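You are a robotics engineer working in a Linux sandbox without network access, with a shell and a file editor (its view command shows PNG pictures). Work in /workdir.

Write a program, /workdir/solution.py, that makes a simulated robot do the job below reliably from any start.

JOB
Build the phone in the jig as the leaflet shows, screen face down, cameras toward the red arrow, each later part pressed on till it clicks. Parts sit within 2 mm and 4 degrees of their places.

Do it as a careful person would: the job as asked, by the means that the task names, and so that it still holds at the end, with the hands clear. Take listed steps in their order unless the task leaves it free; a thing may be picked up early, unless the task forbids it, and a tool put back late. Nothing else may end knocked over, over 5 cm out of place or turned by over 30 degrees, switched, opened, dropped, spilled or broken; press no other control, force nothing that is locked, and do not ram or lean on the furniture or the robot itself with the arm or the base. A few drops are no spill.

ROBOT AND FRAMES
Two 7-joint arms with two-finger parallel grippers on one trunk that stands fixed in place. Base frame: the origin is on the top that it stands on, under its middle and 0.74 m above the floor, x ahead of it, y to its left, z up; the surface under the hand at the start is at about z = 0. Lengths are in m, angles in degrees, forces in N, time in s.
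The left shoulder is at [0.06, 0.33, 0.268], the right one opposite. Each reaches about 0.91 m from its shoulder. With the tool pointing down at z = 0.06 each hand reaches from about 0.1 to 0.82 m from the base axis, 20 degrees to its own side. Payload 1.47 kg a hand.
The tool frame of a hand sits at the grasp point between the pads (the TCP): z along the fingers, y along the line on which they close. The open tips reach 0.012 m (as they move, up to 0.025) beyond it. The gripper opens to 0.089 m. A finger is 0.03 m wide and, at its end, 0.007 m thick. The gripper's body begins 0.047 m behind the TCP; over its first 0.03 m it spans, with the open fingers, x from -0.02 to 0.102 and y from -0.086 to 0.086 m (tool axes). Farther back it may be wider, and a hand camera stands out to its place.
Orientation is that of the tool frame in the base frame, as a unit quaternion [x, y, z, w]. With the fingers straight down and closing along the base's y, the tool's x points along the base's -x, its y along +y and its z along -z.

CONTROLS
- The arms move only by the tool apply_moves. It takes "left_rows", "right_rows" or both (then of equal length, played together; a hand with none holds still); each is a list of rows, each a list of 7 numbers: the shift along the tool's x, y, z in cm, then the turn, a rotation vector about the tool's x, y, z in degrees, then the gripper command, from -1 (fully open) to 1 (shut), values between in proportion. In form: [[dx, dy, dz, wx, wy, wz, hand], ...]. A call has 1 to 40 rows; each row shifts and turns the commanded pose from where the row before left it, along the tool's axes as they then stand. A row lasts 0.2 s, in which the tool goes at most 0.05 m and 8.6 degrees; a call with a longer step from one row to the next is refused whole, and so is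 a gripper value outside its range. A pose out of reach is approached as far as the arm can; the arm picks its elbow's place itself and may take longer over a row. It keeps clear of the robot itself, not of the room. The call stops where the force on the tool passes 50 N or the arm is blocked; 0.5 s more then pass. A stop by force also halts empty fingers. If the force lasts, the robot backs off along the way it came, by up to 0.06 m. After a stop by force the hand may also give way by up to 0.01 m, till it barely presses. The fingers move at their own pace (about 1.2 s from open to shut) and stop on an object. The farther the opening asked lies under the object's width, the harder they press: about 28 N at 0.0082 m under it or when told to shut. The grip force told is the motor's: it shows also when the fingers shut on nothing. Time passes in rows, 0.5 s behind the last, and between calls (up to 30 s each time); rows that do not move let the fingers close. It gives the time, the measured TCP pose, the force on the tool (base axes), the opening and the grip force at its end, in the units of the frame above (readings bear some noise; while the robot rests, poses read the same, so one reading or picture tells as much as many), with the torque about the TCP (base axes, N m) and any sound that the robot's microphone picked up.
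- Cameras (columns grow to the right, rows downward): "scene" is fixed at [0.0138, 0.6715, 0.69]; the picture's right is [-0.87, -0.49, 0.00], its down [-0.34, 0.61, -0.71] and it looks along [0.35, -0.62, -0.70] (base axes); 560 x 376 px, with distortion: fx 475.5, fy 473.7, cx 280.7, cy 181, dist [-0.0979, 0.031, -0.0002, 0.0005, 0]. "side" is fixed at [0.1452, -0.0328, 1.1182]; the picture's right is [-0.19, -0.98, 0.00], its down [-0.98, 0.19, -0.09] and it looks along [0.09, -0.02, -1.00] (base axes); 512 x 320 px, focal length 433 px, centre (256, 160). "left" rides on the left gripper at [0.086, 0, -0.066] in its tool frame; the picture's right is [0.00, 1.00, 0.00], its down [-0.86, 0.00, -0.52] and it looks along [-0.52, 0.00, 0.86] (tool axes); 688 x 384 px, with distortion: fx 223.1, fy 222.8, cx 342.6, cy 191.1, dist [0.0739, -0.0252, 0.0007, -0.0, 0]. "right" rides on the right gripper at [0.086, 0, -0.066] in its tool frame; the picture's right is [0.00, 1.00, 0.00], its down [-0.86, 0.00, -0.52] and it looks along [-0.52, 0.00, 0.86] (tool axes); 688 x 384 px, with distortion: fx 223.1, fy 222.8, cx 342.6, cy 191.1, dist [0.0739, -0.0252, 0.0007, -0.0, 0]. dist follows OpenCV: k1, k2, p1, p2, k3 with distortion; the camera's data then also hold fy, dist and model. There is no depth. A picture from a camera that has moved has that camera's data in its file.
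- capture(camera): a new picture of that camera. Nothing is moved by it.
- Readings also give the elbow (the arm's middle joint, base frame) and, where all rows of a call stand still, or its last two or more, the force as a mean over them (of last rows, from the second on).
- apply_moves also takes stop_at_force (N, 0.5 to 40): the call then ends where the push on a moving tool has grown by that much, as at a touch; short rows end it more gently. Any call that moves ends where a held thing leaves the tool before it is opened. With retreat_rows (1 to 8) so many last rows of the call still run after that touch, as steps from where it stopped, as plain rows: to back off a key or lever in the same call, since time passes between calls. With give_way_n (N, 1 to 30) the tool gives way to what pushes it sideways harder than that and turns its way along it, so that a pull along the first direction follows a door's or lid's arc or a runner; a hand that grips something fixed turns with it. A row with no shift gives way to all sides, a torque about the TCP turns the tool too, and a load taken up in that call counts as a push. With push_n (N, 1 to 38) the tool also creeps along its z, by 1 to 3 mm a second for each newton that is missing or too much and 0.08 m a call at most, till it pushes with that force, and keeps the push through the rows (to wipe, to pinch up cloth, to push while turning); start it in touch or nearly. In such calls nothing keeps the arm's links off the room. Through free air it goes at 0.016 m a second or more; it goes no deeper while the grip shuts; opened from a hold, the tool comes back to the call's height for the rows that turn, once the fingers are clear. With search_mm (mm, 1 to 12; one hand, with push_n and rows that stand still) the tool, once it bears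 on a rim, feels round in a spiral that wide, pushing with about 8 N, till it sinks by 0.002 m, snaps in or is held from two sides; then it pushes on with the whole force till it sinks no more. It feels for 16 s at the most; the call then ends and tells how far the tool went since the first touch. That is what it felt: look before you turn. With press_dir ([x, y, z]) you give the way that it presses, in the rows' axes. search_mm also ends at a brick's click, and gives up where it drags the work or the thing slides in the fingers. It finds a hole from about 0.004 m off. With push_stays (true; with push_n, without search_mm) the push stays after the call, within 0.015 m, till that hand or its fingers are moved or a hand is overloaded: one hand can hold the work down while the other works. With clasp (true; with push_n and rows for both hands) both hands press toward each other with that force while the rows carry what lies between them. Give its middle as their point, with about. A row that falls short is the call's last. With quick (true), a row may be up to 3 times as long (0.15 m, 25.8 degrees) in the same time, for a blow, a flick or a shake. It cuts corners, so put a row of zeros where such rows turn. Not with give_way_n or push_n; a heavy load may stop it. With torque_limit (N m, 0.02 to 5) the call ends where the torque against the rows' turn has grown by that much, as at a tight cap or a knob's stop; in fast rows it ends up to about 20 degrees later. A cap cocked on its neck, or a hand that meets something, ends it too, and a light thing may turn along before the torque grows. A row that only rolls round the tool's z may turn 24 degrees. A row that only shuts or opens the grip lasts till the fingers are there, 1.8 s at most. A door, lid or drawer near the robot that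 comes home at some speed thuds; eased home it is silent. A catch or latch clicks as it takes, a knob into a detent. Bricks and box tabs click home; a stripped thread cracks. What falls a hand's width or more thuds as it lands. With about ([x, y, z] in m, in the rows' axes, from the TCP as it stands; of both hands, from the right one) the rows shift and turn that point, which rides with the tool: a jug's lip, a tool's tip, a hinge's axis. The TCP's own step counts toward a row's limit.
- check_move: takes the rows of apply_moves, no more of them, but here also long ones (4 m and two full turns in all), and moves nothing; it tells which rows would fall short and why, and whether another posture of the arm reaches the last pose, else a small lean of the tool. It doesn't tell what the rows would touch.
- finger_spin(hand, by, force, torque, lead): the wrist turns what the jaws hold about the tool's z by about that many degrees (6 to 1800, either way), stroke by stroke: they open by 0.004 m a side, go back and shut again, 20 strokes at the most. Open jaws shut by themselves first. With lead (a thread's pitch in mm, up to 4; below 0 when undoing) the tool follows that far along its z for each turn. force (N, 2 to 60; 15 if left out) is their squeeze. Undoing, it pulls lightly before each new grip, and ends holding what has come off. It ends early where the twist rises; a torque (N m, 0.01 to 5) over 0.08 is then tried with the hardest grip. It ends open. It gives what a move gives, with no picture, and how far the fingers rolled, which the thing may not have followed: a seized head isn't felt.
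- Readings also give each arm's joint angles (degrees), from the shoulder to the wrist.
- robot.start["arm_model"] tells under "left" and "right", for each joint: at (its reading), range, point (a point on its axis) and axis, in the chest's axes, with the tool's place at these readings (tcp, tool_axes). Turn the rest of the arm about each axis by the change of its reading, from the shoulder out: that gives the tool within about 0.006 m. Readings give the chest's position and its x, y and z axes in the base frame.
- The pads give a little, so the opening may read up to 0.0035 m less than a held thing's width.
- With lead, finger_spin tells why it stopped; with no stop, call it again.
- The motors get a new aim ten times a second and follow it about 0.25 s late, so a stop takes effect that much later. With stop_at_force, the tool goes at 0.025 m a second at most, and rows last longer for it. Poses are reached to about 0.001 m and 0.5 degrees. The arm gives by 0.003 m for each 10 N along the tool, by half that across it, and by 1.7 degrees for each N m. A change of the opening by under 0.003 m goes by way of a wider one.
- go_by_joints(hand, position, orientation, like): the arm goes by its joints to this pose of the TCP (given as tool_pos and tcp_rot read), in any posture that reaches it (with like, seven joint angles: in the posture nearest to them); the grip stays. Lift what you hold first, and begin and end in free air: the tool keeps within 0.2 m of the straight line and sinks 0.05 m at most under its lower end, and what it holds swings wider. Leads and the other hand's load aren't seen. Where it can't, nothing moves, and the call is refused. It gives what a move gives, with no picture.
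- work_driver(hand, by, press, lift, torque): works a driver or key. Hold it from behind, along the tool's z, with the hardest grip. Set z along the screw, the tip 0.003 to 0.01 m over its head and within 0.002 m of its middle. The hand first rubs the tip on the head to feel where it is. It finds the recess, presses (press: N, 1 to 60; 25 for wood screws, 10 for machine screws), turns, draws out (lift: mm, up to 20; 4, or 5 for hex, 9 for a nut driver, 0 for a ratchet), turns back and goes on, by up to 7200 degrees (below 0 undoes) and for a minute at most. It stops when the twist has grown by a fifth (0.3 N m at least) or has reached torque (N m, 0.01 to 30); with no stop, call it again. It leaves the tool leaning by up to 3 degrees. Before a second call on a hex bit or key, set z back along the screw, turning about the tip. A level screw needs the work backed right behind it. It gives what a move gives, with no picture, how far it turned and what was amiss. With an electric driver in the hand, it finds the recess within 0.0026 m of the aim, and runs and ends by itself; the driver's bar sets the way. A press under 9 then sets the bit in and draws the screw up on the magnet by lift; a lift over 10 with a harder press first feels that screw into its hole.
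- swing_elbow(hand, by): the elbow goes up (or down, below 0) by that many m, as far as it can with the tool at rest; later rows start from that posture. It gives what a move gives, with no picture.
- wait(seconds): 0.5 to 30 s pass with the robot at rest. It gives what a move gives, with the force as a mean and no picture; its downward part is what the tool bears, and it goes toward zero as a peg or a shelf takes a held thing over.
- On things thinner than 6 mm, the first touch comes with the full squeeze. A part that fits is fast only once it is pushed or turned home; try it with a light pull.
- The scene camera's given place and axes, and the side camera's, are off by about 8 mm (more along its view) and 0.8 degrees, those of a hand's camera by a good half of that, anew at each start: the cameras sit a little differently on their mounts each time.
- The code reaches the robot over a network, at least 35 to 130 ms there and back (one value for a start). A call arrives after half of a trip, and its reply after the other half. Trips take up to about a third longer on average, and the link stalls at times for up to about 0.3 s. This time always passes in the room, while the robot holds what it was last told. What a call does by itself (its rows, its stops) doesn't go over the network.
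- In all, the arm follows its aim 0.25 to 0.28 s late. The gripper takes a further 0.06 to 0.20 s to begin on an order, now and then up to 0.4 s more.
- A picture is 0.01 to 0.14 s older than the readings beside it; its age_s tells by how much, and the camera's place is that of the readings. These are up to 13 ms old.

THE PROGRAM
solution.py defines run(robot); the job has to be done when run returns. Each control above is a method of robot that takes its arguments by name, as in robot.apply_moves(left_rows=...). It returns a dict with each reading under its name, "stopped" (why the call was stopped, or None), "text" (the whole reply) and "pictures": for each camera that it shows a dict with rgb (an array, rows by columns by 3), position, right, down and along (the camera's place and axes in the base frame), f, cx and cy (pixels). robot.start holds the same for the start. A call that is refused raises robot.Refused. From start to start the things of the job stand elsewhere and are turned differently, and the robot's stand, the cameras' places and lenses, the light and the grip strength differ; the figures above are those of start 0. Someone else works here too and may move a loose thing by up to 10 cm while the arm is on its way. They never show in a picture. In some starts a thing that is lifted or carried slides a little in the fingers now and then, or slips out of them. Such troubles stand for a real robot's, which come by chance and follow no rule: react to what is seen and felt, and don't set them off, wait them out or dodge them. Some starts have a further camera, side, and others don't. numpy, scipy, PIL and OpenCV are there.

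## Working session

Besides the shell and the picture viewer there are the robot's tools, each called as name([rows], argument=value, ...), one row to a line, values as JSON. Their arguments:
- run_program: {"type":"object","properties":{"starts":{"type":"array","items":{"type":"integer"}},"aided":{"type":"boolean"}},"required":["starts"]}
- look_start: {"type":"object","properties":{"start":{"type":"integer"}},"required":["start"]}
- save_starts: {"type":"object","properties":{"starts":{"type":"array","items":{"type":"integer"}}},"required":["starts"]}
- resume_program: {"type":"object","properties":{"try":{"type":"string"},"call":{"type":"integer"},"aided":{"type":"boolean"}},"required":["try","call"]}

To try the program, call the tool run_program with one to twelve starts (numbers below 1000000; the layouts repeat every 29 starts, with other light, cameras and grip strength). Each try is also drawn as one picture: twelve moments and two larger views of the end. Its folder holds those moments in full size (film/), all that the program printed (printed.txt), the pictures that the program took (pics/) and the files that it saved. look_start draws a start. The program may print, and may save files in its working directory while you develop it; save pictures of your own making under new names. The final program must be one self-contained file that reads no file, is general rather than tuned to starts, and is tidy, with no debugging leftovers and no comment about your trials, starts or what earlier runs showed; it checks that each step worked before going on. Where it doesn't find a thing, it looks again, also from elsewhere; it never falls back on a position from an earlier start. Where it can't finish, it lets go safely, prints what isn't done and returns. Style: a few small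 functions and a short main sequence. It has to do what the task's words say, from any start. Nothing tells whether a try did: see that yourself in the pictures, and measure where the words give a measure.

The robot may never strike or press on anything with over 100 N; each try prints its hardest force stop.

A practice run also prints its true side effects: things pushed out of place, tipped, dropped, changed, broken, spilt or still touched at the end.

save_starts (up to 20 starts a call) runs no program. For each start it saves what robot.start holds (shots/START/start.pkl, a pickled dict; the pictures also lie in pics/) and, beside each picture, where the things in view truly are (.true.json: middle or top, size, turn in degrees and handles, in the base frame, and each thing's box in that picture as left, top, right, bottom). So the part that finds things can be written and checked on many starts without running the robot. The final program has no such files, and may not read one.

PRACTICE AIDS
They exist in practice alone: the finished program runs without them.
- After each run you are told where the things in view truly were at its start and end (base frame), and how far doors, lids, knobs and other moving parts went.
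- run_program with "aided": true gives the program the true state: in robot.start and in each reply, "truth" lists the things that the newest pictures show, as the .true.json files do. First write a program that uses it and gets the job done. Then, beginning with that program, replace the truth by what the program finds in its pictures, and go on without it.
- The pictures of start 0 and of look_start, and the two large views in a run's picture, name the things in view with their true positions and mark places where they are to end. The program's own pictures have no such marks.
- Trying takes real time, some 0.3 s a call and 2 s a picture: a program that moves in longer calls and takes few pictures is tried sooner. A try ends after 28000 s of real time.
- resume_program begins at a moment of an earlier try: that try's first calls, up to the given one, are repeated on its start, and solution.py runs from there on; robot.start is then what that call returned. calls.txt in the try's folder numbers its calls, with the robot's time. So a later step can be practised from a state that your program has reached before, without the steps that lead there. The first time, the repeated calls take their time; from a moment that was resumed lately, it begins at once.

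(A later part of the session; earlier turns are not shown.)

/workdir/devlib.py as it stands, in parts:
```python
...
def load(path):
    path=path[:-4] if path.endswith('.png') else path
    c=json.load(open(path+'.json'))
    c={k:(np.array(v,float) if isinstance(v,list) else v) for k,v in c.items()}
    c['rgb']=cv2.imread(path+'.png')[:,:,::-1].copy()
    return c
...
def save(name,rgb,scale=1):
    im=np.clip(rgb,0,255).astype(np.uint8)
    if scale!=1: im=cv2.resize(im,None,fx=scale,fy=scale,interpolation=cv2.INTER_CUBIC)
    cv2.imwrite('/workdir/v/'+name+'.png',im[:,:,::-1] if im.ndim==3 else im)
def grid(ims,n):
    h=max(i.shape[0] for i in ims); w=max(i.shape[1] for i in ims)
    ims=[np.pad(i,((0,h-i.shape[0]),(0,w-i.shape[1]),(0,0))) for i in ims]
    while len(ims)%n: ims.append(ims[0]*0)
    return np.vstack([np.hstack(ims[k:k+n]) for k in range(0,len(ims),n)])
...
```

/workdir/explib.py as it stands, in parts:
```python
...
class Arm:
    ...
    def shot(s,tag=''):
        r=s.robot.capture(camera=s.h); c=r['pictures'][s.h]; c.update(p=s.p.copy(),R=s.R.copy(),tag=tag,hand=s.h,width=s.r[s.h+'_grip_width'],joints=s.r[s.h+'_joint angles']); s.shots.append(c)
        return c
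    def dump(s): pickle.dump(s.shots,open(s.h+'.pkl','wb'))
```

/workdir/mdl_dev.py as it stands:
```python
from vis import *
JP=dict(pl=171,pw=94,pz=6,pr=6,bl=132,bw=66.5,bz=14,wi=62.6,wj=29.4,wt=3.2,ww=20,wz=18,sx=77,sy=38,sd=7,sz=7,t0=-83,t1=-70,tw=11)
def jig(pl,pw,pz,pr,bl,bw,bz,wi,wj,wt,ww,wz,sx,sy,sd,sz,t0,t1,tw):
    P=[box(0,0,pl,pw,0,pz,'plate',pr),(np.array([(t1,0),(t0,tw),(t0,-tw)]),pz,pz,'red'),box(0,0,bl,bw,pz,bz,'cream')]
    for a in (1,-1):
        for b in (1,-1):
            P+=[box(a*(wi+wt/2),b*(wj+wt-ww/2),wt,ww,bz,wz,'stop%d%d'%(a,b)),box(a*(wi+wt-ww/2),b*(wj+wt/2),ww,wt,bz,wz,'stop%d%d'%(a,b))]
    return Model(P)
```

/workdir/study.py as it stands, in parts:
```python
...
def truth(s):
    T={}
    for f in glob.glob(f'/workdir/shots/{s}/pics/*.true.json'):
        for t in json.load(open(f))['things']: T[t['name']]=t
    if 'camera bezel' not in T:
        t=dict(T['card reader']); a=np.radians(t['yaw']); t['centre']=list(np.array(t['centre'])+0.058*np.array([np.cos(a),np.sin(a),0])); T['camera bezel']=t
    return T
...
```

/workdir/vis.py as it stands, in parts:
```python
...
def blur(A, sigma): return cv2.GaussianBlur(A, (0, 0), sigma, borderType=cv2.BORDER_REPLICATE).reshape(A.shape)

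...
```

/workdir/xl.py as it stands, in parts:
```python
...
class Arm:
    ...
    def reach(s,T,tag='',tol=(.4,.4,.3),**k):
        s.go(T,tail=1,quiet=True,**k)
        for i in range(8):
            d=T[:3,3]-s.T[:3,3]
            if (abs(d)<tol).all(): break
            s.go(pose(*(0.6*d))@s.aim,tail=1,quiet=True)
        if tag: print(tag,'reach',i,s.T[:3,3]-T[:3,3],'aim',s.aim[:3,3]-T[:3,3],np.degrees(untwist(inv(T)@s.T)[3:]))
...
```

```bash
cd /workdir; cat > t11.py <<'E'
from study import *
J=pickle.load(open('jigs.pkl','rb'))
far=[];near=[]
for s in range(29):
    T=truth(s); _,jx,jy,_=J[s]
    for n,t in T.items():
        x,y,z=np.array(t['centre'])*1000
        if x-jx>190: far.append('%d %s (%.0f,%.0f) rel(%.0f,%.0f)'%(s,n[:7],x,y,x-jx,y-jy))
        d=min(np.hypot(x-60,abs(y)-330),np.hypot(x-50,y))
        if d<135: near.append('%d %s (%.0f,%.0f) d%.0f'%(s,n[:7],x,y,d))
print(' | '.join(far)); print(); print(' | '.join(near))
print({s:(J[s][1],J[s][2]) for s in J})
print({n:t['size'] for n,t in truth(13).items()})
print([ (s,len(truth(s))) for s in range(29)])
E
python t11.py; python - <<'E'
import sys; sys.path.insert(0,'/workdir')
import devlib,cv2
ims=[cv2.imread(f'/workdir/shots/{s}/pics/000_side.png')[:,:,::-1] for s in (2,19,14,24,26,6)]
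devlib.save('a',devlib.grid(ims,3))
E
```

```text
0 zoom ca (468,300) rel(199,309) | 1 board c (591,-250) rel(276,-279) | 3 zoom ca (562,352) rel(245,317) | 7 board c (514,-282) rel(207,-309) | 8 earpiec (419,444) rel(198,367) | 9 loudspe (496,287) rel(195,58) | 10 board c (517,-259) rel(192,-282) | 12 zoom ca (540,445) rel(229,316) | 13 board c (607,-270) rel(302,-295) | 15 speaker (590,291) rel(273,258) | 18 earpiec (524,318) rel(221,291) | 18 selfie  (496,371) rel(193,344) | 19 wide ca (440,429) rel(231,352) | 19 back sh (455,-259) rel(246,-336) | 20 selfie  (594,332) rel(329,249) | 22 speaker (624,307) rel(303,274) | 23 loudspe (465,90) rel(200,105) | 24 board c (590,-145) rel(275,-272) | 25 wide ca (592,326) rel(273,291) | 26 earpiec (502,94) rel(195,67) | 26 loudspe (557,264) rel(250,237) | 27 speaker (510,295) rel(199,252) | 28 board c (553,-318) rel(242,-349)

0 wide ca (190,314) d131 | 1 mainboa (170,-271) d125 | 2 mainboa (153,-34) d108 | 4 wide ca (155,248) d125 | 6 zoom ca (152,6) d102 | 7 speaker (180,22) d132 | 8 touch s (147,-79) d125 | 9 touch s (144,-55) d109 | 9 wide ca (167,298) d112 | 12 earpiec (128,243) d110 | 12 board c (78,-201) d130 | 13 wide ca (125,233) d117 | 14 earpiec (56,410) d80 | 15 loudspe (135,253) d107 | 16 selfie  (142,14) d93 | 18 board c (184,-340) d124 | 19 headpho (168,347) d109 | 19 loudspe (47,416) d87 | 19 speaker (79,109) d113 | 22 zoom ca (134,263) d100 | 24 speaker (114,401) d89 | 26 speaker (157,335) d97 | 27 mainboa (184,-324) d124 | 27 zoom ca (174,337) d114 | 28 mainboa (185,-330) d125 | 28 speaker (186,309) d128
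{0: (269.0, -9.0), 1: (315.0, 29.0), 2: (313.0, 213.0), 3: (317.0, 35.0), 4: (311.0, -69.0), 5: (311.0, 85.0), 6: (319.0, 31.0), 7: (307.0, 27.0), 8: (221.0, 77.0), 9: (301.0, 229.0), 10: (325.0, 23.0), 11: (311.0, 33.0), 12: (311.0, 129.0), 13: (305.0, 25.0), 14: (315.0, 131.0), 15: (317.0, 33.0), 16: (317.0, 31.0), 17: (265.0, 123.0), 18: (303.0, 27.0), 19: (209.0, 77.0), 20: (265.0, 83.0), 21: (265.0, -25.0), 22: (321.0, 33.0), 23: (265.0, -15.0), 24: (315.0, 127.0), 25: (319.0, 35.0), 26: (307.0, 27.0), 27: (311.0, 43.0), 28: (311.0, 31.0)}
{'touch screen': [0.124, 0.058, 0.003], 'phone chassis': [0.121, 0.055, 0.003], 'headphone socket': [0.01, 0.008, 0.005], 'earpiece': [0.008, 0.013, 0.004], 'port board': [0.02, 0.015, 0.005], 'loudspeaker': [0.018, 0.013, 0.005], 'mainboard': [0.032, 0.048, 0.004], 'wide camera': [0.013, 0.013, 0.004], 'zoom camera': [0.011, 0.011, 0.004], 'chip shield': [0.027, 0.013, 0.003], 'card reader': [0.022, 0.011, 0.003], 'pouch battery': [0.046, 0.048, 0.006], 'board cover': [0.044, 0.053, 0.007], 'speaker cover': [0.019, 0.053, 0.006], 'back shell': [0.124, 0.058, 0.011], 'camera bezel': [0.035, 0.02, 0.004]}
[(0, 17), (1, 17), (2, 17), (3, 17), (4, 17), (5, 17), (6, 17), (7, 17), (8, 17), (9, 17), (10, 16), (11, 17), (12, 17), (13, 16), (14, 17), (15, 17), (16, 17), (17, 17), (18, 17), (19, 16), (20, 17), (21, 17), (22, 17), (23, 17), (24, 17), (25, 17), (26, 17), (27, 17), (28, 17)]
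```

View /workdir/v/a.png

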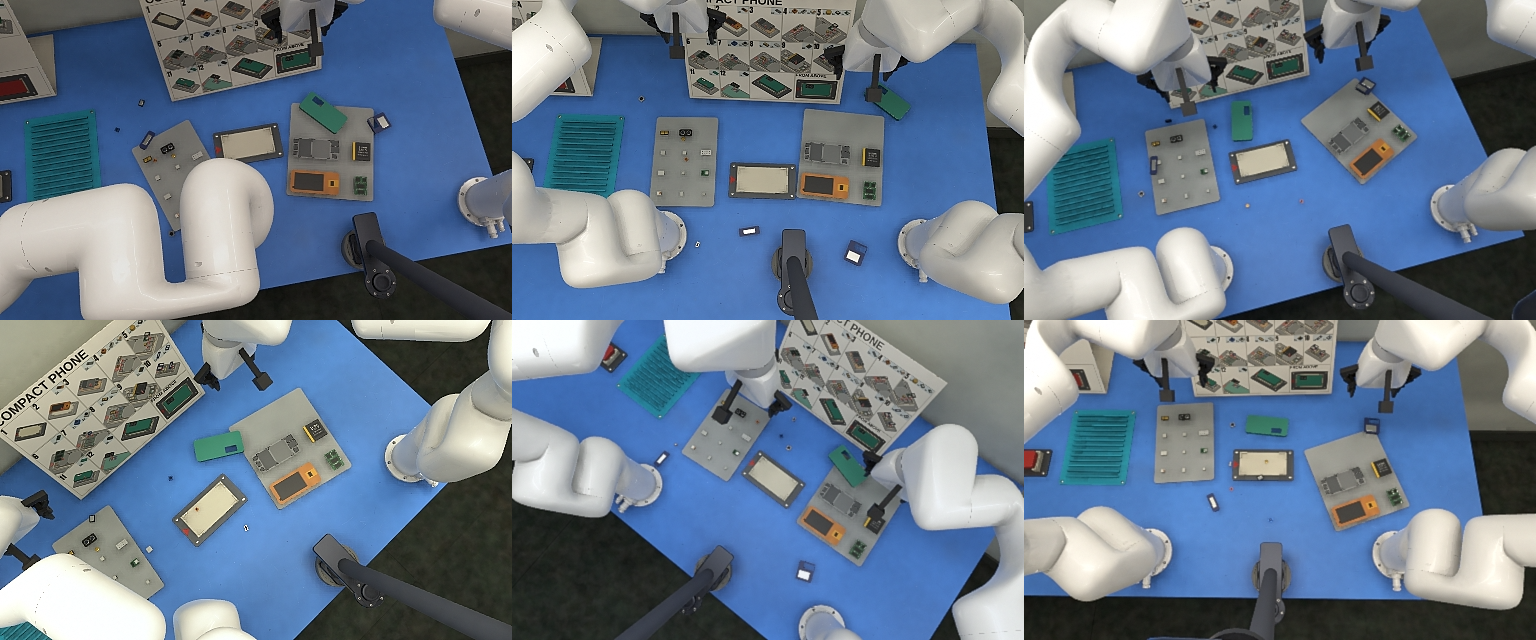

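```bash
mkdir -p /workdir/src; cd /workdir/src
cat > a_geometry.py <<'E'
"""Builds the phone of the leaflet in its jig.

Lengths are in mm and angles in degrees; poses are 4 x 4 matrices. Parts are found by matching
painted models to the pictures of the hand cameras, are held between the corners of the leaning
fingers and are set into their pockets by feel.
"""
from dataclasses import dataclass
from itertools import product

import cv2
import numpy as np
from numpy.linalg import inv, norm, solve
from scipy import ndimage
from scipy.spatial.transform import Rotation

cv2.setNumThreads(1)


class Trouble(Exception):
    """A step did not work."""


# ---------------------------------------------------------------- geometry

def twist(v):
    """The pose made of the shift v[:3] and the rotation vector v[3:] (radians)."""
    T = np.eye(4)
    T[:3, :3], T[:3, 3] = cv2.Rodrigues(np.array(v[3:], float))[0], v[:3]
    return T


def untwist(T):
    return np.r_[T[:3, 3], Rotation.from_matrix(T[:3, :3]).as_rotvec()]


def turn(x=0, y=0, z=0):
    return twist(np.radians([0, 0, 0, x, y, z]))


def pose(x=0, y=0, z=0, yaw=0):
    return twist([x, y, z, 0, 0, np.radians(yaw)])


def apply(T, points):
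    return np.asarray(points, float) @ T[:3, :3].T + T[:3, 3]


def raised(T, dz):
    return pose(z=dz) @ T


def moved_to(T, position):
    return pose(*(position - T[:3, 3])) @ T


def yaw_of(T):
    return np.degrees(np.arctan2(-T[0, 1], T[1, 1]))


def angle_between(A, B):
    return np.degrees(norm(untwist(inv(A) @ B)[3:]))


def distance(A, B):
    return norm(A[:3, 3] - B[:3, 3])


def wrap(angle):
    return (angle + 180) % 360 - 180


def unit(angle):
    return np.array([np.cos(np.radians(angle)), np.sin(np.radians(angle)), 0])


def hand(x, y, z, heading, lean=0):
    """The tool pointing down; a lean brings the camera over the fingertips."""
    return pose(x, y, z, heading) @ turn(y=180 + lean)

E
cat > d_arm.py <<'E'

# ---------------------------------------------------------------- arms

BASES = {'left': np.array([60., 330, 0]), 'right': np.array([60., -330, 0])}
POLE = np.array([50., 0, 0])
CAMERA = twist([86.4, 0, -66.3, *np.radians([-24.42, -24.40, 87.55])])
FULL_WIDTH = 88.8
CARRY_HEIGHT = 100
HULL = np.array([(0, 0, -10, 30), (0, 50, -60, 36), (0, -50, -60, 36), (0, 0, -75, 42), (50, 0, -80, 25),
                 (90, 0, -78, 28), (0, 0, -125, 48), (0, 0, -185, 55), (0, 0, -250, 60)], float)


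class Room:
    """The space that the hands may use, as a map of distances to what stands up from the table."""
    LOW, CELL = np.array([-300., -800, 0]), 10
    CELLS = (115, 160, 50)

    def __init__(self, safe_x, views=()):
        self.safe_x = safe_x
        grid = np.stack(np.indices(self.CELLS, np.float32), -1) * self.CELL + self.LOW
        x, z = grid[..., 0], grid[..., 2]
        free = (x < safe_x + 20 + z / 2) & (x < safe_x + 300) | (z > 290) & (x < safe_x + 300)
        for view in views:
            free[~free] = view.sees_table(grid[~free])
        for k in range(22, -1, -1):  # the leaflets lean back, by one cell in two
            free[:-1, :, k] |= free[1:, :, k + 2]
        for centre, radius in ((BASES['left'], 45), (BASES['right'], 45), (POLE, 30)):
            free &= norm((grid - centre)[..., :2], axis=-1) > radius
        self.gaps = (ndimage.distance_transform_edt(free) * self.CELL).astype(np.float32)

    def gap(self, points):
        return ndimage.map_coordinates(self.gaps, ((points - self.LOW) / self.CELL).T, order=1, mode='nearest')

    def crowding(self, T):
        """How far the hand at T lacks a margin of 20 mm."""
        return max(0, np.max(HULL[:, 3] + 20 - self.gap(apply(T, HULL[:, :3]))))


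class Arm:
    def __init__(self, robot, side):
        self.robot, self.side, self.base = robot, side, BASES[side]
        self.mount, self.jig, self.room = CAMERA, None, Room(300)
        self.read(robot.start)
        self.aim, self.opening, self.parked = self.T, FULL_WIDTH, False

    def read(self, reply):
        value = lambda name: reply[f'{self.side}_{name}']
        self.T = twist(np.r_[np.array(value('tool_pos')) * 1000, Rotation.from_quat(value('tcp_rot')).as_rotvec()])
        self.width, self.squeeze = value('grip_width') * 1000, value('gripper_force')
        self.force, self.wrist = np.array(value('force')), value('joint angles')[6]
        self.stopped = reply['stopped']
        self.heard = ' '.join(line for line in reply['text'].split('\n') if line.startswith('heard'))

    def rows(self, poses, step=45, most_turn=8):
        """The rows through the poses, and the aim that they leave after the robot's rounding."""
        rows, aim = [], self.aim
        for goal in poses:
            start, shift, spin = aim, goal[:3, 3] - aim[:3, 3], untwist(inv(aim) @ goal)[3:]
            count = int(max(1, np.ceil(norm(shift) / step), np.ceil(np.degrees(norm(spin)) / most_turn)))
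            for share in np.arange(1, count + 1) / count:
                v = untwist(inv(aim) @ pose(*shift * share) @ start @ twist([0, 0, 0, *spin * share]))
                row = np.r_[np.round(v[:3] / 10, 2), np.round(np.degrees(v[3:]), 1)]
                aim = aim @ twist(np.r_[row[:3] * 10, np.radians(row[3:])])
                rows.append([*row.tolist(), float(np.clip(1 - 2 * self.opening / FULL_WIDTH, -1, 1))])
        return rows, aim

    def move(self, *poses, step=45, **options):
        rows, self.aim = self.rows(poses, step)
        for first in range(0, len(rows), 40):
            self.read(self.robot.apply_moves(**{f'{self.side}_rows': rows[first:first + 40]}, **options))
            if self.stopped:
                break
        arrived = not self.stopped and distance(self.T, self.aim) < 4 and angle_between(self.T, self.aim) < 3
        if not arrived:
            self.aim = self.T
        return arrived

    def grip(self, opening):
        self.opening = opening
        self.move(self.aim, self.aim)

    def settle(self, goal, within=0.5):
        """Goes to the goal and corrects what is left."""
        self.move(goal, goal, step=10)
        for _ in range(6):
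            error = goal[:3, 3] - self.T[:3, 3]
            if np.abs(error).max() < within:
                break
            aim = pose(*0.6 * error) @ self.aim
            self.move(aim, aim)

    def can_reach(self, poses):
        rows, _ = self.rows(poses, 2000, 100)
        return f'{self.side} hand would fall short' not in self.robot.check_move(**{f'{self.side}_rows': rows})

    def polar(self, T):
        x, y, _ = T[:3, 3] - self.base
        return np.hypot(x, y), np.degrees(np.arctan2(y, x))

    def free_spot(self, radius, azimuth):
        """The nearest place where the upright hand can turn freely."""
        spot = self.base + max(radius, 200) * unit(azimuth)
        for centre, least in ((POLE, 165), *((base, 200) for base in BASES.values())):
            spot = centre + (spot - centre) * max(1, least / norm(spot - centre))
        return np.array([min(spot[0], self.room.safe_x), spot[1], 0])

    def wrist_after(self, start, wrist, goal):
        return wrist + wrap(yaw_of(goal) - yaw_of(start)) - (self.polar(goal)[1] - self.polar(start)[1])

    def route(self, start, wrist, goal):
        """The poses from start to goal: straight if they are near, else upright over the free zone."""
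        spin = wrap(yaw_of(goal) - yaw_of(start))
        unwound = wrap(self.wrist_after(start, wrist, goal)) - self.wrist_after(start, wrist, goal)
        if distance(start, goal) < 170 and angle_between(start, goal) < 50 and abs(unwound) < 1:
            return [goal]
        legs = []
        for T in (start, goal):
            high = raised(T, max(0, CARRY_HEIGHT - T[2, 3]))
            upright = hand(*self.free_spot(*self.polar(T))[:2], high[2, 3], yaw_of(T))
            legs.append([high, moved_to(high, (high + upright)[:3, 3] / 2), upright])
        a, b = (np.array([*self.polar(leg[2]), leg[2][2, 3]]) for leg in legs)
        count = int(max(abs(spin + unwound), 2 * abs(b[1] - a[1])) / 70) + 1
        across = [hand(*self.free_spot(*(a + (b - a) * share)[:2])[:2], (a + (b - a) * share)[2],
                       yaw_of(start) + (spin + unwound) * share) for share in np.arange(1, count) / count]
        return legs[0] + across + legs[1][::-1] + [goal]

    def strain(self, goal):
        """How much a pose is to be avoided: obstacles, a wrist near its stop or in line with the forearm."""
        radius, azimuth = self.polar(goal)
        wrist_radius = norm((apply(goal, [0, 0, -250]) - self.base)[:2])
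        toward_base = goal[:3, 2] @ unit(azimuth)
        return (self.room.crowding(goal) / 5 + max(0, 30 - abs(wrap(yaw_of(goal) - azimuth))) / 10
                + 8 * max(0, toward_base - 0.2) + max(0, 220 - wrist_radius, wrist_radius - 650) / 40)

    def go(self, goal):
        """Travels to the goal, if it is in reach."""
        route = self.route(self.T, self.wrist, goal)
        if not self.can_reach(route):
            return False
        self.parked = False
        return self.move(*route)

    def park(self):
        outward = 60 * np.sign(self.base[1])
        for heading in sorted((outward + 90, outward - 90, outward + 180), key=lambda h: abs(wrap(h - yaw_of(self.T)))):
            self.parked = self.parked or self.go(hand(*(self.base + 300 * unit(outward))[:2], 320, heading))

    def shoot(self):
        return View(self.robot.capture(camera=self.side)['pictures'][self.side], self)

    def look(self, target, height, earlier=(), leans=(15, 31), headings=range(0, 360, 30), slants=(0, 25, 40)):
        """A picture of the target from that far above it, from another side than the earlier ones."""
        options = []
        for heading, lean, slant, side in product(headings, leans, slants, range(0, 360, 45)):
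            if slant == 0 and side:
                continue
            eye = target + height * (np.tan(np.radians(slant)) * unit(side) + [0, 0, 1])
            camera = moved_to(hand(0, 0, 0, heading, lean) @ self.mount, eye)
            x, y, z = apply(inv(camera), target)
            if abs(x) > 0.8 * z or not -0.55 * z < y < 0.15 * z:
                continue
            goal, sight = camera @ inv(self.mount), (eye - target) / norm(eye - target)
            sameness = sum(max(0, sight @ view.sight(target) - 0.75) for view in earlier)
            travel = abs(wrap(self.wrist_after(self.T, self.wrist, goal)) - self.wrist)
            options.append((self.strain(goal) + slant / 40 + travel / 90 + 20 * sameness, goal))
        options.sort(key=lambda option: option[0])
        for _, goal in options[:6] + options[6:100:6]:
            if self.go(goal):
                return self.shoot()
        raise Trouble(f'the {self.side} hand cannot look at {np.round(target)}')
E
cat > b_view.py <<'E'

# ---------------------------------------------------------------- pictures

class View:
    """A picture of a hand camera, with the pose of that hand."""

    def __init__(self, picture, arm):
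        self.rgb, self.arm, self.tool, self.width = picture['rgb'], arm, arm.T, arm.width
        self.K = np.array([[picture['f'], 0, picture['cx']], [0, picture.get('fy', picture['f']), picture['cy']], [0, 0, 1]])
        self.dist = np.array(picture.get('dist', np.zeros(5)), float)

    @property
    def T(self):
        return self.tool @ self.arm.mount

    def pixels(self, points):
        """Where points, given in the camera's frame, show."""
        x, y = (np.clip(points[..., i] / np.maximum(points[..., 2], 1), -1.9, 1.9) for i in (0, 1))
        r2, (k1, k2, p1, p2, k3) = np.minimum(x * x + y * y, 3.6), self.dist
        k = 1 + r2 * (k1 + r2 * (k2 + r2 * k3))
        u, v = x * k + 2 * p1 * x * y + p2 * (r2 + 2 * x * x), y * k + p1 * (r2 + 2 * y * y) + 2 * p2 * x * y
        return np.stack([u, v], -1) * self.K.diagonal()[:2] + self.K[:2, 2]

    def project(self, points):
        return self.pixels(apply(inv(self.T), points))

    def rays(self, pixels):
        flat = cv2.undistortPoints(np.array(pixels, float).reshape(-1, 1, 2), self.K, self.dist)[:, 0]
        return np.c_[flat, np.ones(len(flat))]

    def sight(self, point):
        return (self.T[:3, 3] - point) / norm(self.T[:3, 3] - point)

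    def sees_table(self, points):
        """Which points stand before the blue table, and so in free air."""
        r, g, b = cv2.split(cv2.blur(self.rgb, (3, 3)).astype(np.float32))
        blue = cv2.morphologyEx(np.uint8((b > 1.6 * r + 15) & (b > g)), cv2.MORPH_OPEN, np.ones((7, 7)))
        u, v = np.round(self.project(points)).astype(int).T
        return np.pad(blue, 1)[np.clip(v + 1, 0, blue.shape[0] + 1), np.clip(u + 1, 0, blue.shape[1] + 1)] > 0
E
cat > /workdir/build.py <<'E'
import glob
open('/workdir/main.py','w').write(''.join(open(f).read() for f in sorted(glob.glob('/workdir/src/[a-z]_*.py'))))
E
cat > /workdir/rec.py <<'E'
import pickle,time,numpy as np,cv2
def pack(r):
    r=dict(r)
    if r.get('pictures'): r['pictures']={k:{**p,'rgb':cv2.imencode('.png',p['rgb'])[1]} for k,p in r['pictures'].items()}
    return r
def unpack(r):
    if isinstance(r,dict) and r.get('pictures'): r={**r,'pictures':{k:{**p,'rgb':cv2.imdecode(p['rgb'],1)} for k,p in r['pictures'].items()}}
    return r
class Rec:
    def __init__(s,robot):
        s.r=robot; s.start=robot.start; s.Refused=robot.Refused; s.f=open('rec.pkl','wb'); pickle.dump(('start',{},pack(robot.start)),s.f); s.n={}; s.t={}; s.last=robot.start; s.truth={}
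    def __getattr__(s,name):
        def f(**k):
            t=time.time(); r=getattr(s.r,name)(**k); s.n[name]=s.n.get(name,0)+1; s.t[name]=s.t.get(name,0)+time.time()-t
            pickle.dump((name,k,pack(r)),s.f); s.f.flush()
            if name=='apply_moves': s.last=r
            if name=='check_move': s.check=r
            for t in r.get('truth',[]) or []: s.truth[t['name']]=t
            return r
        return f
    def report(s): print({k:(s.n[k],round(s.t[k])) for k in s.n},'cpu %.0f'%time.process_time(),'robot time',s.last.get('time'))
def load(path):
    out=[]; f=open(path,'rb')
    while True:
        try: out.append(pickle.load(f))
        except (EOFError,pickle.UnpicklingError): return out
E
cd /workdir; python build.py; cat > solution.py <<'E'
import sys; sys.path.insert(0,'/workdir')
from main import *
import rec,time
np.set_printoptions(suppress=True,linewidth=200,precision=1)
def run(robot):
    robot=rec.Rec(robot)
    L,R=Arm(robot,'left'),Arm(robot,'right')
    def j(a): return np.round(robot.last[a.side+'_joint angles']).astype(int)
    for a in (L,R):
        a.park(); print(a.side,'parked',a.parked,j(a))
    views=[]
    for a,ys in ((R,(-380,-60)),(L,(450,150))):
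        for x,y in ((300,ys[0]),(480,ys[0]),(480,ys[1]),(300,ys[1])):
            n=robot.n.get('check_move',0)
            views.append(a.look(np.array([x,y,0.]),450,leans=(31,))); print(a.side,views[-1].T[:3,3],round(yaw_of(a.T)),j(a),robot.n['check_move']-n)
        a.park()
    robot.report()
E
```

```text
(no output)
```

run_program(starts=[2,19])

```text
start 2: the program ran to its end; ended at 51 s after 34 calls; force stops 0; side effects: none; picture: runs/019_start2/film.png
truly, at the start (base frame, m): touch screen middle [0.182, 0.08, 0.014], turned -104.0 degrees; phone chassis middle [0.269, 0.057, 0.015], turned -104.0 degrees; headphone socket middle [0.159, 0.435, 0.016], turned -70.0 degrees; selfie camera middle [0.312, 0.475, 0.008], turned -123.0 degrees; port board middle [0.251, 0.345, 0.015], turned -70.0 degrees; loudspeaker middle [0.481, 0.494, 0.002], turned -27.0 degrees; vibration motor middle [0.316, 0.427, 0.008], turned 11.0 degrees; mainboard middle [0.153, -0.034, 0.015], turned -104.0 degrees; wide camera middle [0.118, 0.456, 0.005], turned 84.0 degrees; zoom camera middle [0.416, 0.566, 0.002], turned -122.0 degrees; chip shield middle [0.304, 0.365, 0.015], turned -70.0 degrees; card reader middle [0.317, 0.493, 0.015], turned -70.0 degrees; pouch battery middle [0.24, -0.056, 0.016], turned -104.0 degrees; board cover middle [0.31, -0.124, 0.007], turned 17.0 degrees; speaker cover middle [0.371, 0.489, 0.006], turned 54.0 degrees; back shell middle [0.364, 0.018, 0.012], turned -139.0 degrees
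truly, at the end (base frame, m): touch screen middle [0.182, 0.08, 0.014], turned -104.0 degrees; phone chassis middle [0.269, 0.057, 0.015], turned -104.0 degrees; headphone socket middle [0.159, 0.435, 0.016], turned -70.0 degrees; earpiece middle [0.199, 0.29, 0.002], turned -74.0 degrees; port board middle [0.251, 0.345, 0.015], turned -70.0 degrees; loudspeaker middle [0.481, 0.494, 0.002], turned -27.0 degrees; vibration motor middle [0.316, 0.427, 0.008], turned 11.0 degrees; mainboard middle [0.153, -0.034, 0.015], turned -104.0 degrees; wide camera middle [0.118, 0.456, 0.005], turned 84.0 degrees; zoom camera middle [0.416, 0.566, 0.002], turned -122.0 degrees; chip shield middle [0.304, 0.365, 0.015], turned -70.0 degrees; card reader middle [0.317, 0.493, 0.015], turned -70.0 degrees; pouch battery middle [0.24, -0.056, 0.016], turned -104.0 degrees; board cover middle [0.31, -0.124, 0.007], turned 17.0 degrees; speaker cover middle [0.371, 0.489, 0.006], turned 54.0 degrees; back shell middle [0.364, 0.018, 0.012], turned -139.0 degrees
left parked True [-72 -36   8 133   5  82  85]
right parked True [-14 -44 -31 132 -21  87 -67]
right [ 300.1 -380.7  450.1] -120 [  2 -58 -32 140   4  87 -78] 1
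right [ 479.2 -379.9  450.4] -120 [ 17 -24 -37 121  17  72 -84] 1
right [480.2 -60.4 449.7] -90 [ 22  -9  -6 113  31  69 -84] 1
right [299.5 -59.7 449.8] -60 [  27  -26   -4  126   29   84 -101] 1
left [301.  449.9 450.2] -60 [-60 -48  43 128   0  92  92] 1
left [480.6 450.  450.1] -90 [-67 -26  59 115  -8  74  82] 1
left [480.2 150.  450.8] -120 [-59 -48  72 104  16  82  70] 1
left [301.2 149.5 450.1] -150 [-13 -73  44 136  21  84  46] 1
{'check_move': (14, 8), 'apply_moves': (12, 31), 'capture': (8, 13)} cpu 4 robot time 51.0

start 19: the program ran to its end; ended at 58 s after 39 calls; force stops 0; side effects: none; picture: runs/019_start19/film.png
truly, at the start (base frame, m): touch screen middle [0.202, -0.083, 0.014], turned -95.0 degrees; phone chassis middle [0.292, -0.09, 0.015], turned -95.0 degrees; headphone socket middle [0.168, 0.347, 0.016], turned -89.0 degrees; selfie camera middle [0.264, 0.286, 0.008], turned 130.0 degrees; port board middle [0.227, 0.232, 0.015], turned -89.0 degrees; loudspeaker middle [0.047, 0.416, 0.002], turned 66.0 degrees; vibration motor middle [0.322, 0.299, 0.008], turned 39.0 degrees; mainboard middle [0.193, -0.199, 0.015], turned -95.0 degrees; wide camera middle [0.44, 0.429, 0.002], turned -127.0 degrees; chip shield middle [0.283, 0.234, 0.015], turned -89.0 degrees; card reader middle [0.336, 0.351, 0.015], turned -89.0 degrees; pouch battery middle [0.282, -0.207, 0.016], turned -95.0 degrees; board cover middle [0.033, -0.16, 0.004], turned -113.0 degrees; speaker cover middle [0.079, 0.109, 0.003], turned -169.0 degrees; back shell middle [0.455, -0.259, 0.006], turned -129.0 degrees; camera bezel middle [0.337, 0.293, 0.015], turned -89.0 degrees
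truly, at the end (base frame, m): touch screen middle [0.202, -0.083, 0.014], turned -95.0 degrees; phone chassis middle [0.292, -0.09, 0.015], turned -95.0 degrees; headphone socket middle [0.168, 0.347, 0.016], turned -89.0 degrees; port board middle [0.227, 0.232, 0.015], turned -89.0 degrees; loudspeaker middle [0.047, 0.416, 0.002], turned 66.0 degrees; mainboard middle [0.193, -0.199, 0.015], turned -95.0 degrees; wide camera middle [0.44, 0.429, 0.002], turned -127.0 degrees; zoom camera middle [0.078, 0.006, 0.002], turned -165.0 degrees; chip shield middle [0.283, 0.234, 0.015], turned -89.0 degrees; card reader middle [0.336, 0.351, 0.015], turned -89.0 degrees; pouch battery middle [0.282, -0.207, 0.016], turned -95.0 degrees; board cover middle [0.033, -0.16, 0.004], turned -113.0 degrees; speaker cover middle [0.079, 0.109, 0.003], turned -169.0 degrees; back shell middle [0.455, -0.259, 0.006], turned -129.0 degrees; camera bezel middle [0.337, 0.293, 0.015], turned -89.0 degrees; battery cover middle [0.213, 0.78, 0.029], turned -90.0 degrees
left parked True [-49 -36  -8 133  -5  82  95]
right parked False [  50  -21  -14  124   -5   77 -142]
right [ 300.5 -379.7  450.4] -60 [  31  -31  -48  116    1  106 -128] 1
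right [ 481.4 -380.3  452.1] -90 [  35   -1  -62  100   26   95 -118] 1
right [ 331.7 -208.   451.2] -60 [  35  -28  -30  123   15   94 -111] 1
right [302.6 -57.1 447.9] -60 [ 43 -26 -17 127  24  81 -95] 2
left [299.9 449.3 449.9] -60 [-37 -36  30 128 -12  93 107] 1
left [482.7 449.8 450.5] -90 [-35 -14  36 114 -24  78  95] 1
left [480.3 150.1 450.2] -120 [-46 -19  78 105 -12  81  94] 1
left [300.2 149.3 450.5] -150 [  3 -61  40 137   8  80  60] 1
{'check_move': (17, 9), 'apply_moves': (14, 34), 'capture': (8, 12)} cpu 4 robot time 58.2
```

```bash
cd /workdir; cat > t12.py <<'E'
import rec,sys,numpy as np,devlib
R=rec.load('runs/019_start19/rec.pkl')
for n,k,r in R:
    if n=='check_move' and 'fall short' in r['text']: print(len(list(k.values())[0]),r['text'][:600],'\n')
print(R[0][2]['right_tool_pos'],R[1][2])
ims=[rec.unpack(r)['pictures'] for n,k,r in R if n=='capture']
devlib.save('a',devlib.grid([list(p.values())[0]['rgb'] for p in ims],2))
E
python t12.py
```

```text
9 right hand would fall short: row 6, 7, 8, 9 (row 6: the arm would meet the robot's body; short by 0.008 m and 1.0 degrees; another posture of the arm reaches the last pose) 

9 right hand would fall short: row 5, 6, 7, 8, 9 (row 5: the arm would meet the robot's body; short by 0.031 m and 7.0 degrees; another posture of the arm reaches the last pose) 

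10 right hand would fall short: row 5, 6, 7, 8, 9, 10 (row 5: the arm would meet the robot's body; short by 0.023 m and 9.0 degrees; another posture of the arm reaches the last pose) 

9 right hand would fall short: row 6, 7, 8, 9 (row 6: the arm would meet the robot's body; short by 0.0 m and 4.0 degrees; another posture of the arm reaches the last pose) 

[0.3713, -0.1245, 0.3122] {'stopped': None, 'text': 'every row is in reach', 'every row is in reach': '', 'pictures': {}}
```

View /workdir/v/a.png

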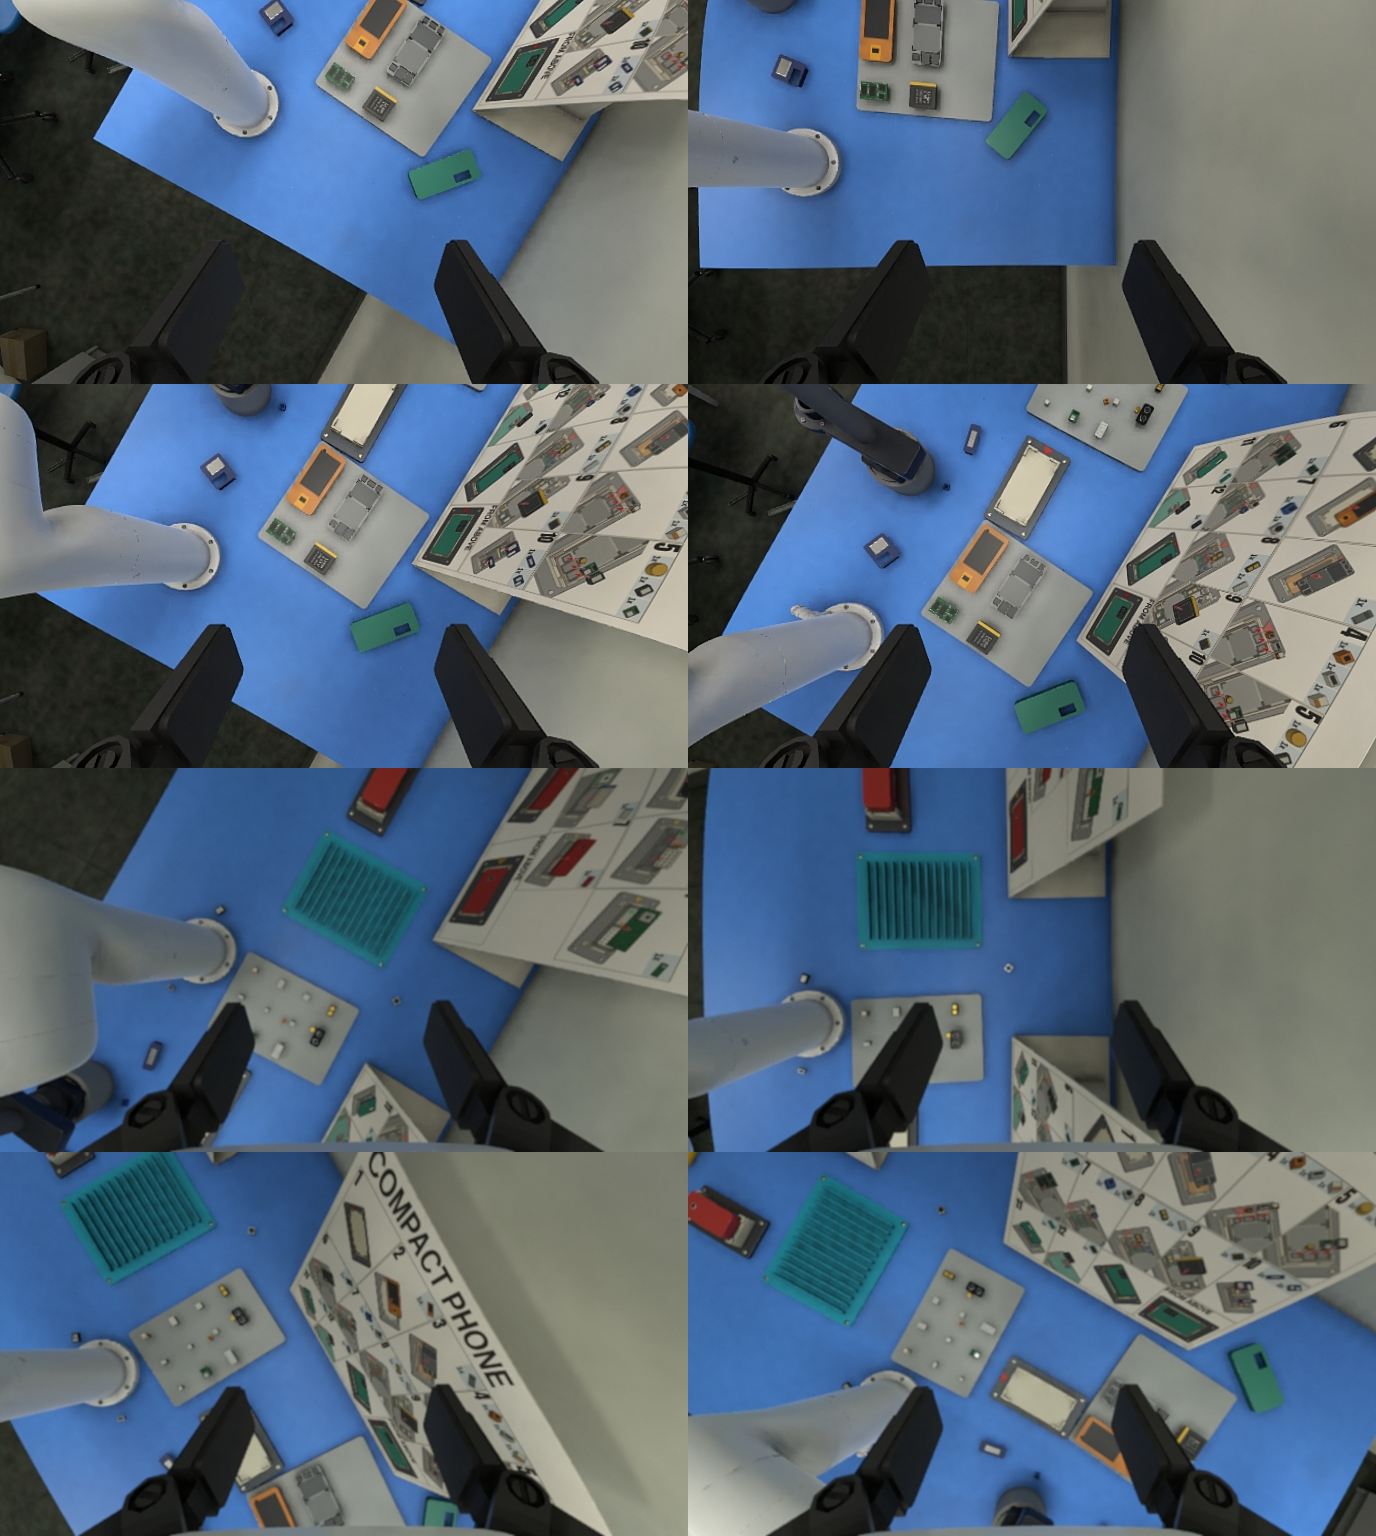

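```bash
cd /workdir; cat > off.py <<'E'
import rec,sys,numpy as np,devlib,cv2,glob,json,pickle,time
from main import *
np.set_printoptions(suppress=True,linewidth=220,precision=2)
class Fake:
    def __init__(s,start): s.start=start
def replay(run):
    R=rec.load(glob.glob(f'/workdir/runs/{run}*/rec.pkl')[0]); fk=Fake(R[0][2]); arms={h:Arm(fk,h) for h in ('left','right')}; V=[]; truth={}
    for i,(n,k,r) in enumerate(R):
        if isinstance(r,dict) and 'left_tool_pos' in r:
            for a in arms.values(): a.read(r)
        if isinstance(r,dict):
            for t in r.get('truth',[]) or []: truth={**truth,t['name']:t}
        if n=='capture':
            v=View(rec.unpack(r)['pictures'][k['camera']],arms[k['camera']]); v.call=i; v.truth=truth; v.tag=k.get('tag'); V.append(v)
    return arms,V,R
def top(v,x0,y0,nx,ny,mm,z=0):
    X,Y=np.meshgrid(x0+np.arange(nx)*mm,y0+np.arange(ny)[::-1]*mm); uv=v.project(np.stack([X,Y,X*0+z],-1)).astype(np.float32)
    return cv2.remap(v.rgb,uv[...,0],uv[...,1],cv2.INTER_CUBIC)
E
cat > t13.py <<'E'
from off import *
ims=[]
for run,idx in (('019_start19',(3,7)),('019_start2',(3,7))):
    arms,V,R=replay(run)
    for i in idx:
        im=top(V[i],-100,-450,300*1,900,1.).copy()
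        for c,r in (((60,330),63),((60,-330),63),((0,0),60)): cv2.circle(im,(c[0]+100,449-c[1]),r,(255,0,0))
        ims.append(im)
devlib.save('a',devlib.grid(ims,4))
E
python t13.py
```

```text
(no output)
```

View /workdir/v/a.png

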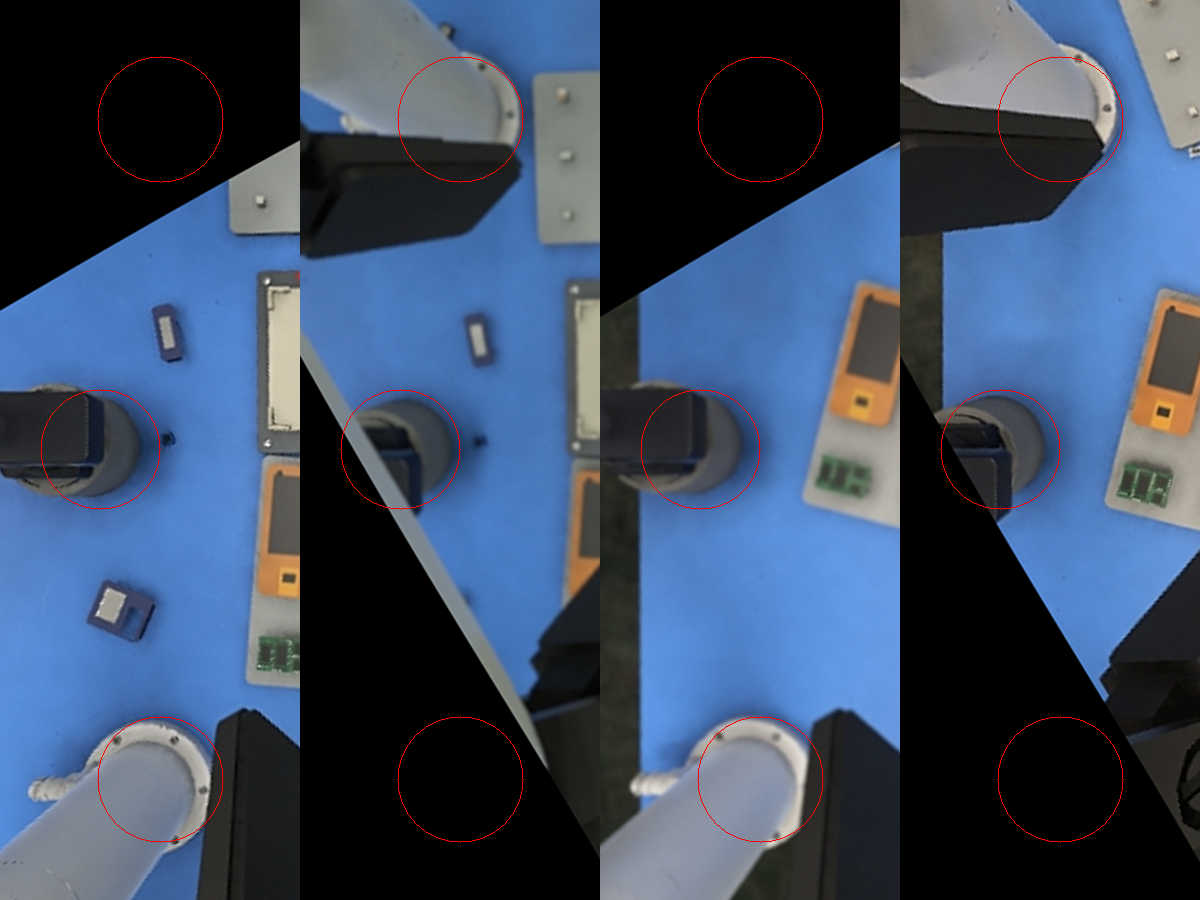

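```bash
cd /workdir; python - <<'E'
import re
f='src/d_arm.py'; s=open(f).read()
s=s.replace("POLE = np.array([50., 0, 0])","POLE = np.zeros(3)")
s=s.replace("(POLE, 30)","(POLE, 45)").replace("(POLE, 165)","(POLE, 200)")
s=s.replace("self.force, self.wrist = np.array(value('force')), value('joint angles')[6]","self.force, self.wrist = np.array(value('force')), value('joint angles')[6] * np.sign(self.base[1])")
s=s.replace("self.base + 300 * unit(outward))[:2], 320","self.base + 400 * unit(outward))[:2], 320").replace("outward = 60 *","outward = 65 *")
s=s.replace("spot = self.base + max(radius, 200) * unit(azimuth)","spot = self.base + max(radius, 260) * unit(azimuth)")
open(f,'w').write(s)
E
python build.py
cat > solution.py <<'E'
import sys; sys.path.insert(0,'/workdir')
from main import *
import rec,time,os,pickle,re
np.set_printoptions(suppress=True,linewidth=200,precision=1)
LOOSE=['earpiece','selfie camera','loudspeaker','vibration motor','wide camera','zoom camera','board cover','speaker cover','back shell']
def run(robot):
    robot=rec.Rec(robot); s=int(re.search(r'start(\d+)',os.getcwd())[1])%29; _,jx,jy,_=pickle.load(open('/workdir/jigs.pkl','rb'))[s]
    L,R=Arm(robot,'left'),Arm(robot,'right'); log=open('log.txt','w'); tags=[]
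    def j(a): return np.round(robot.last[a.side+'_joint angles']).astype(int)
    def look(tag,a,p,h,**k):
        o=L if a is R else R
        if not o.parked: o.park()
        n=robot.n.get('check_move',0)
        try: v=a.look(np.array(p,float),h,**k)
        except Trouble as e: print(tag,e); return
        print(tag,a.side,np.array(p),v.T[:3,3]-p,round(yaw_of(a.T)),j(a),robot.n['check_move']-n,round(a.room.crowding(a.T)),file=log,flush=True); tags.append(tag); pickle.dump(tags,open('tags.pkl','wb')); return v
    views=[look('high',a,(x,y,0),450,leans=(31,)) for a,x,y in ((R,300,-350),(R,480,-330),(R,450,-40),(L,450,150),(L,480,450),(L,300,400))]
    L.room=R.room=Room(jx+110,[v for v in views if v])
    for a in (L,R):
        az=a.polar(pose(jx,jy))[1]
        for rel,lean in ((60,45),(120,0),(180,10),(240,45),(300,0)):
            look('jig',a,(jx,jy,14),180 if lean else 150,leans=(lean,),headings=(az+rel,))
        for x,y in ([(180,-135),(180,-400),(470,-400),(470,-135)] if a is R else [(180,130),(470,130),(470,395),(450,600),(180,560),(200,380)]):
            look('survey',a,(x,y,0),220,leans=(31,))
    T=robot.truth
    for n in sorted([n for n in T if n in LOOSE or s%4==0 and n!='battery cover'],key=lambda n:T[n]['centre'][1]):
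        seen=[]
        for i in range(3 if T[n]['size'][0]*T[n]['size'][1]<3e-4 else 2):
            p=np.array(robot.truth[n]['centre'])*1000; a=R if p[1]<0 else L
            v=look(n,a,p,150,earlier=seen,slants=(25,40))
            if v: seen.append(v)
    robot.report()
E
```

```text
(no output)
```

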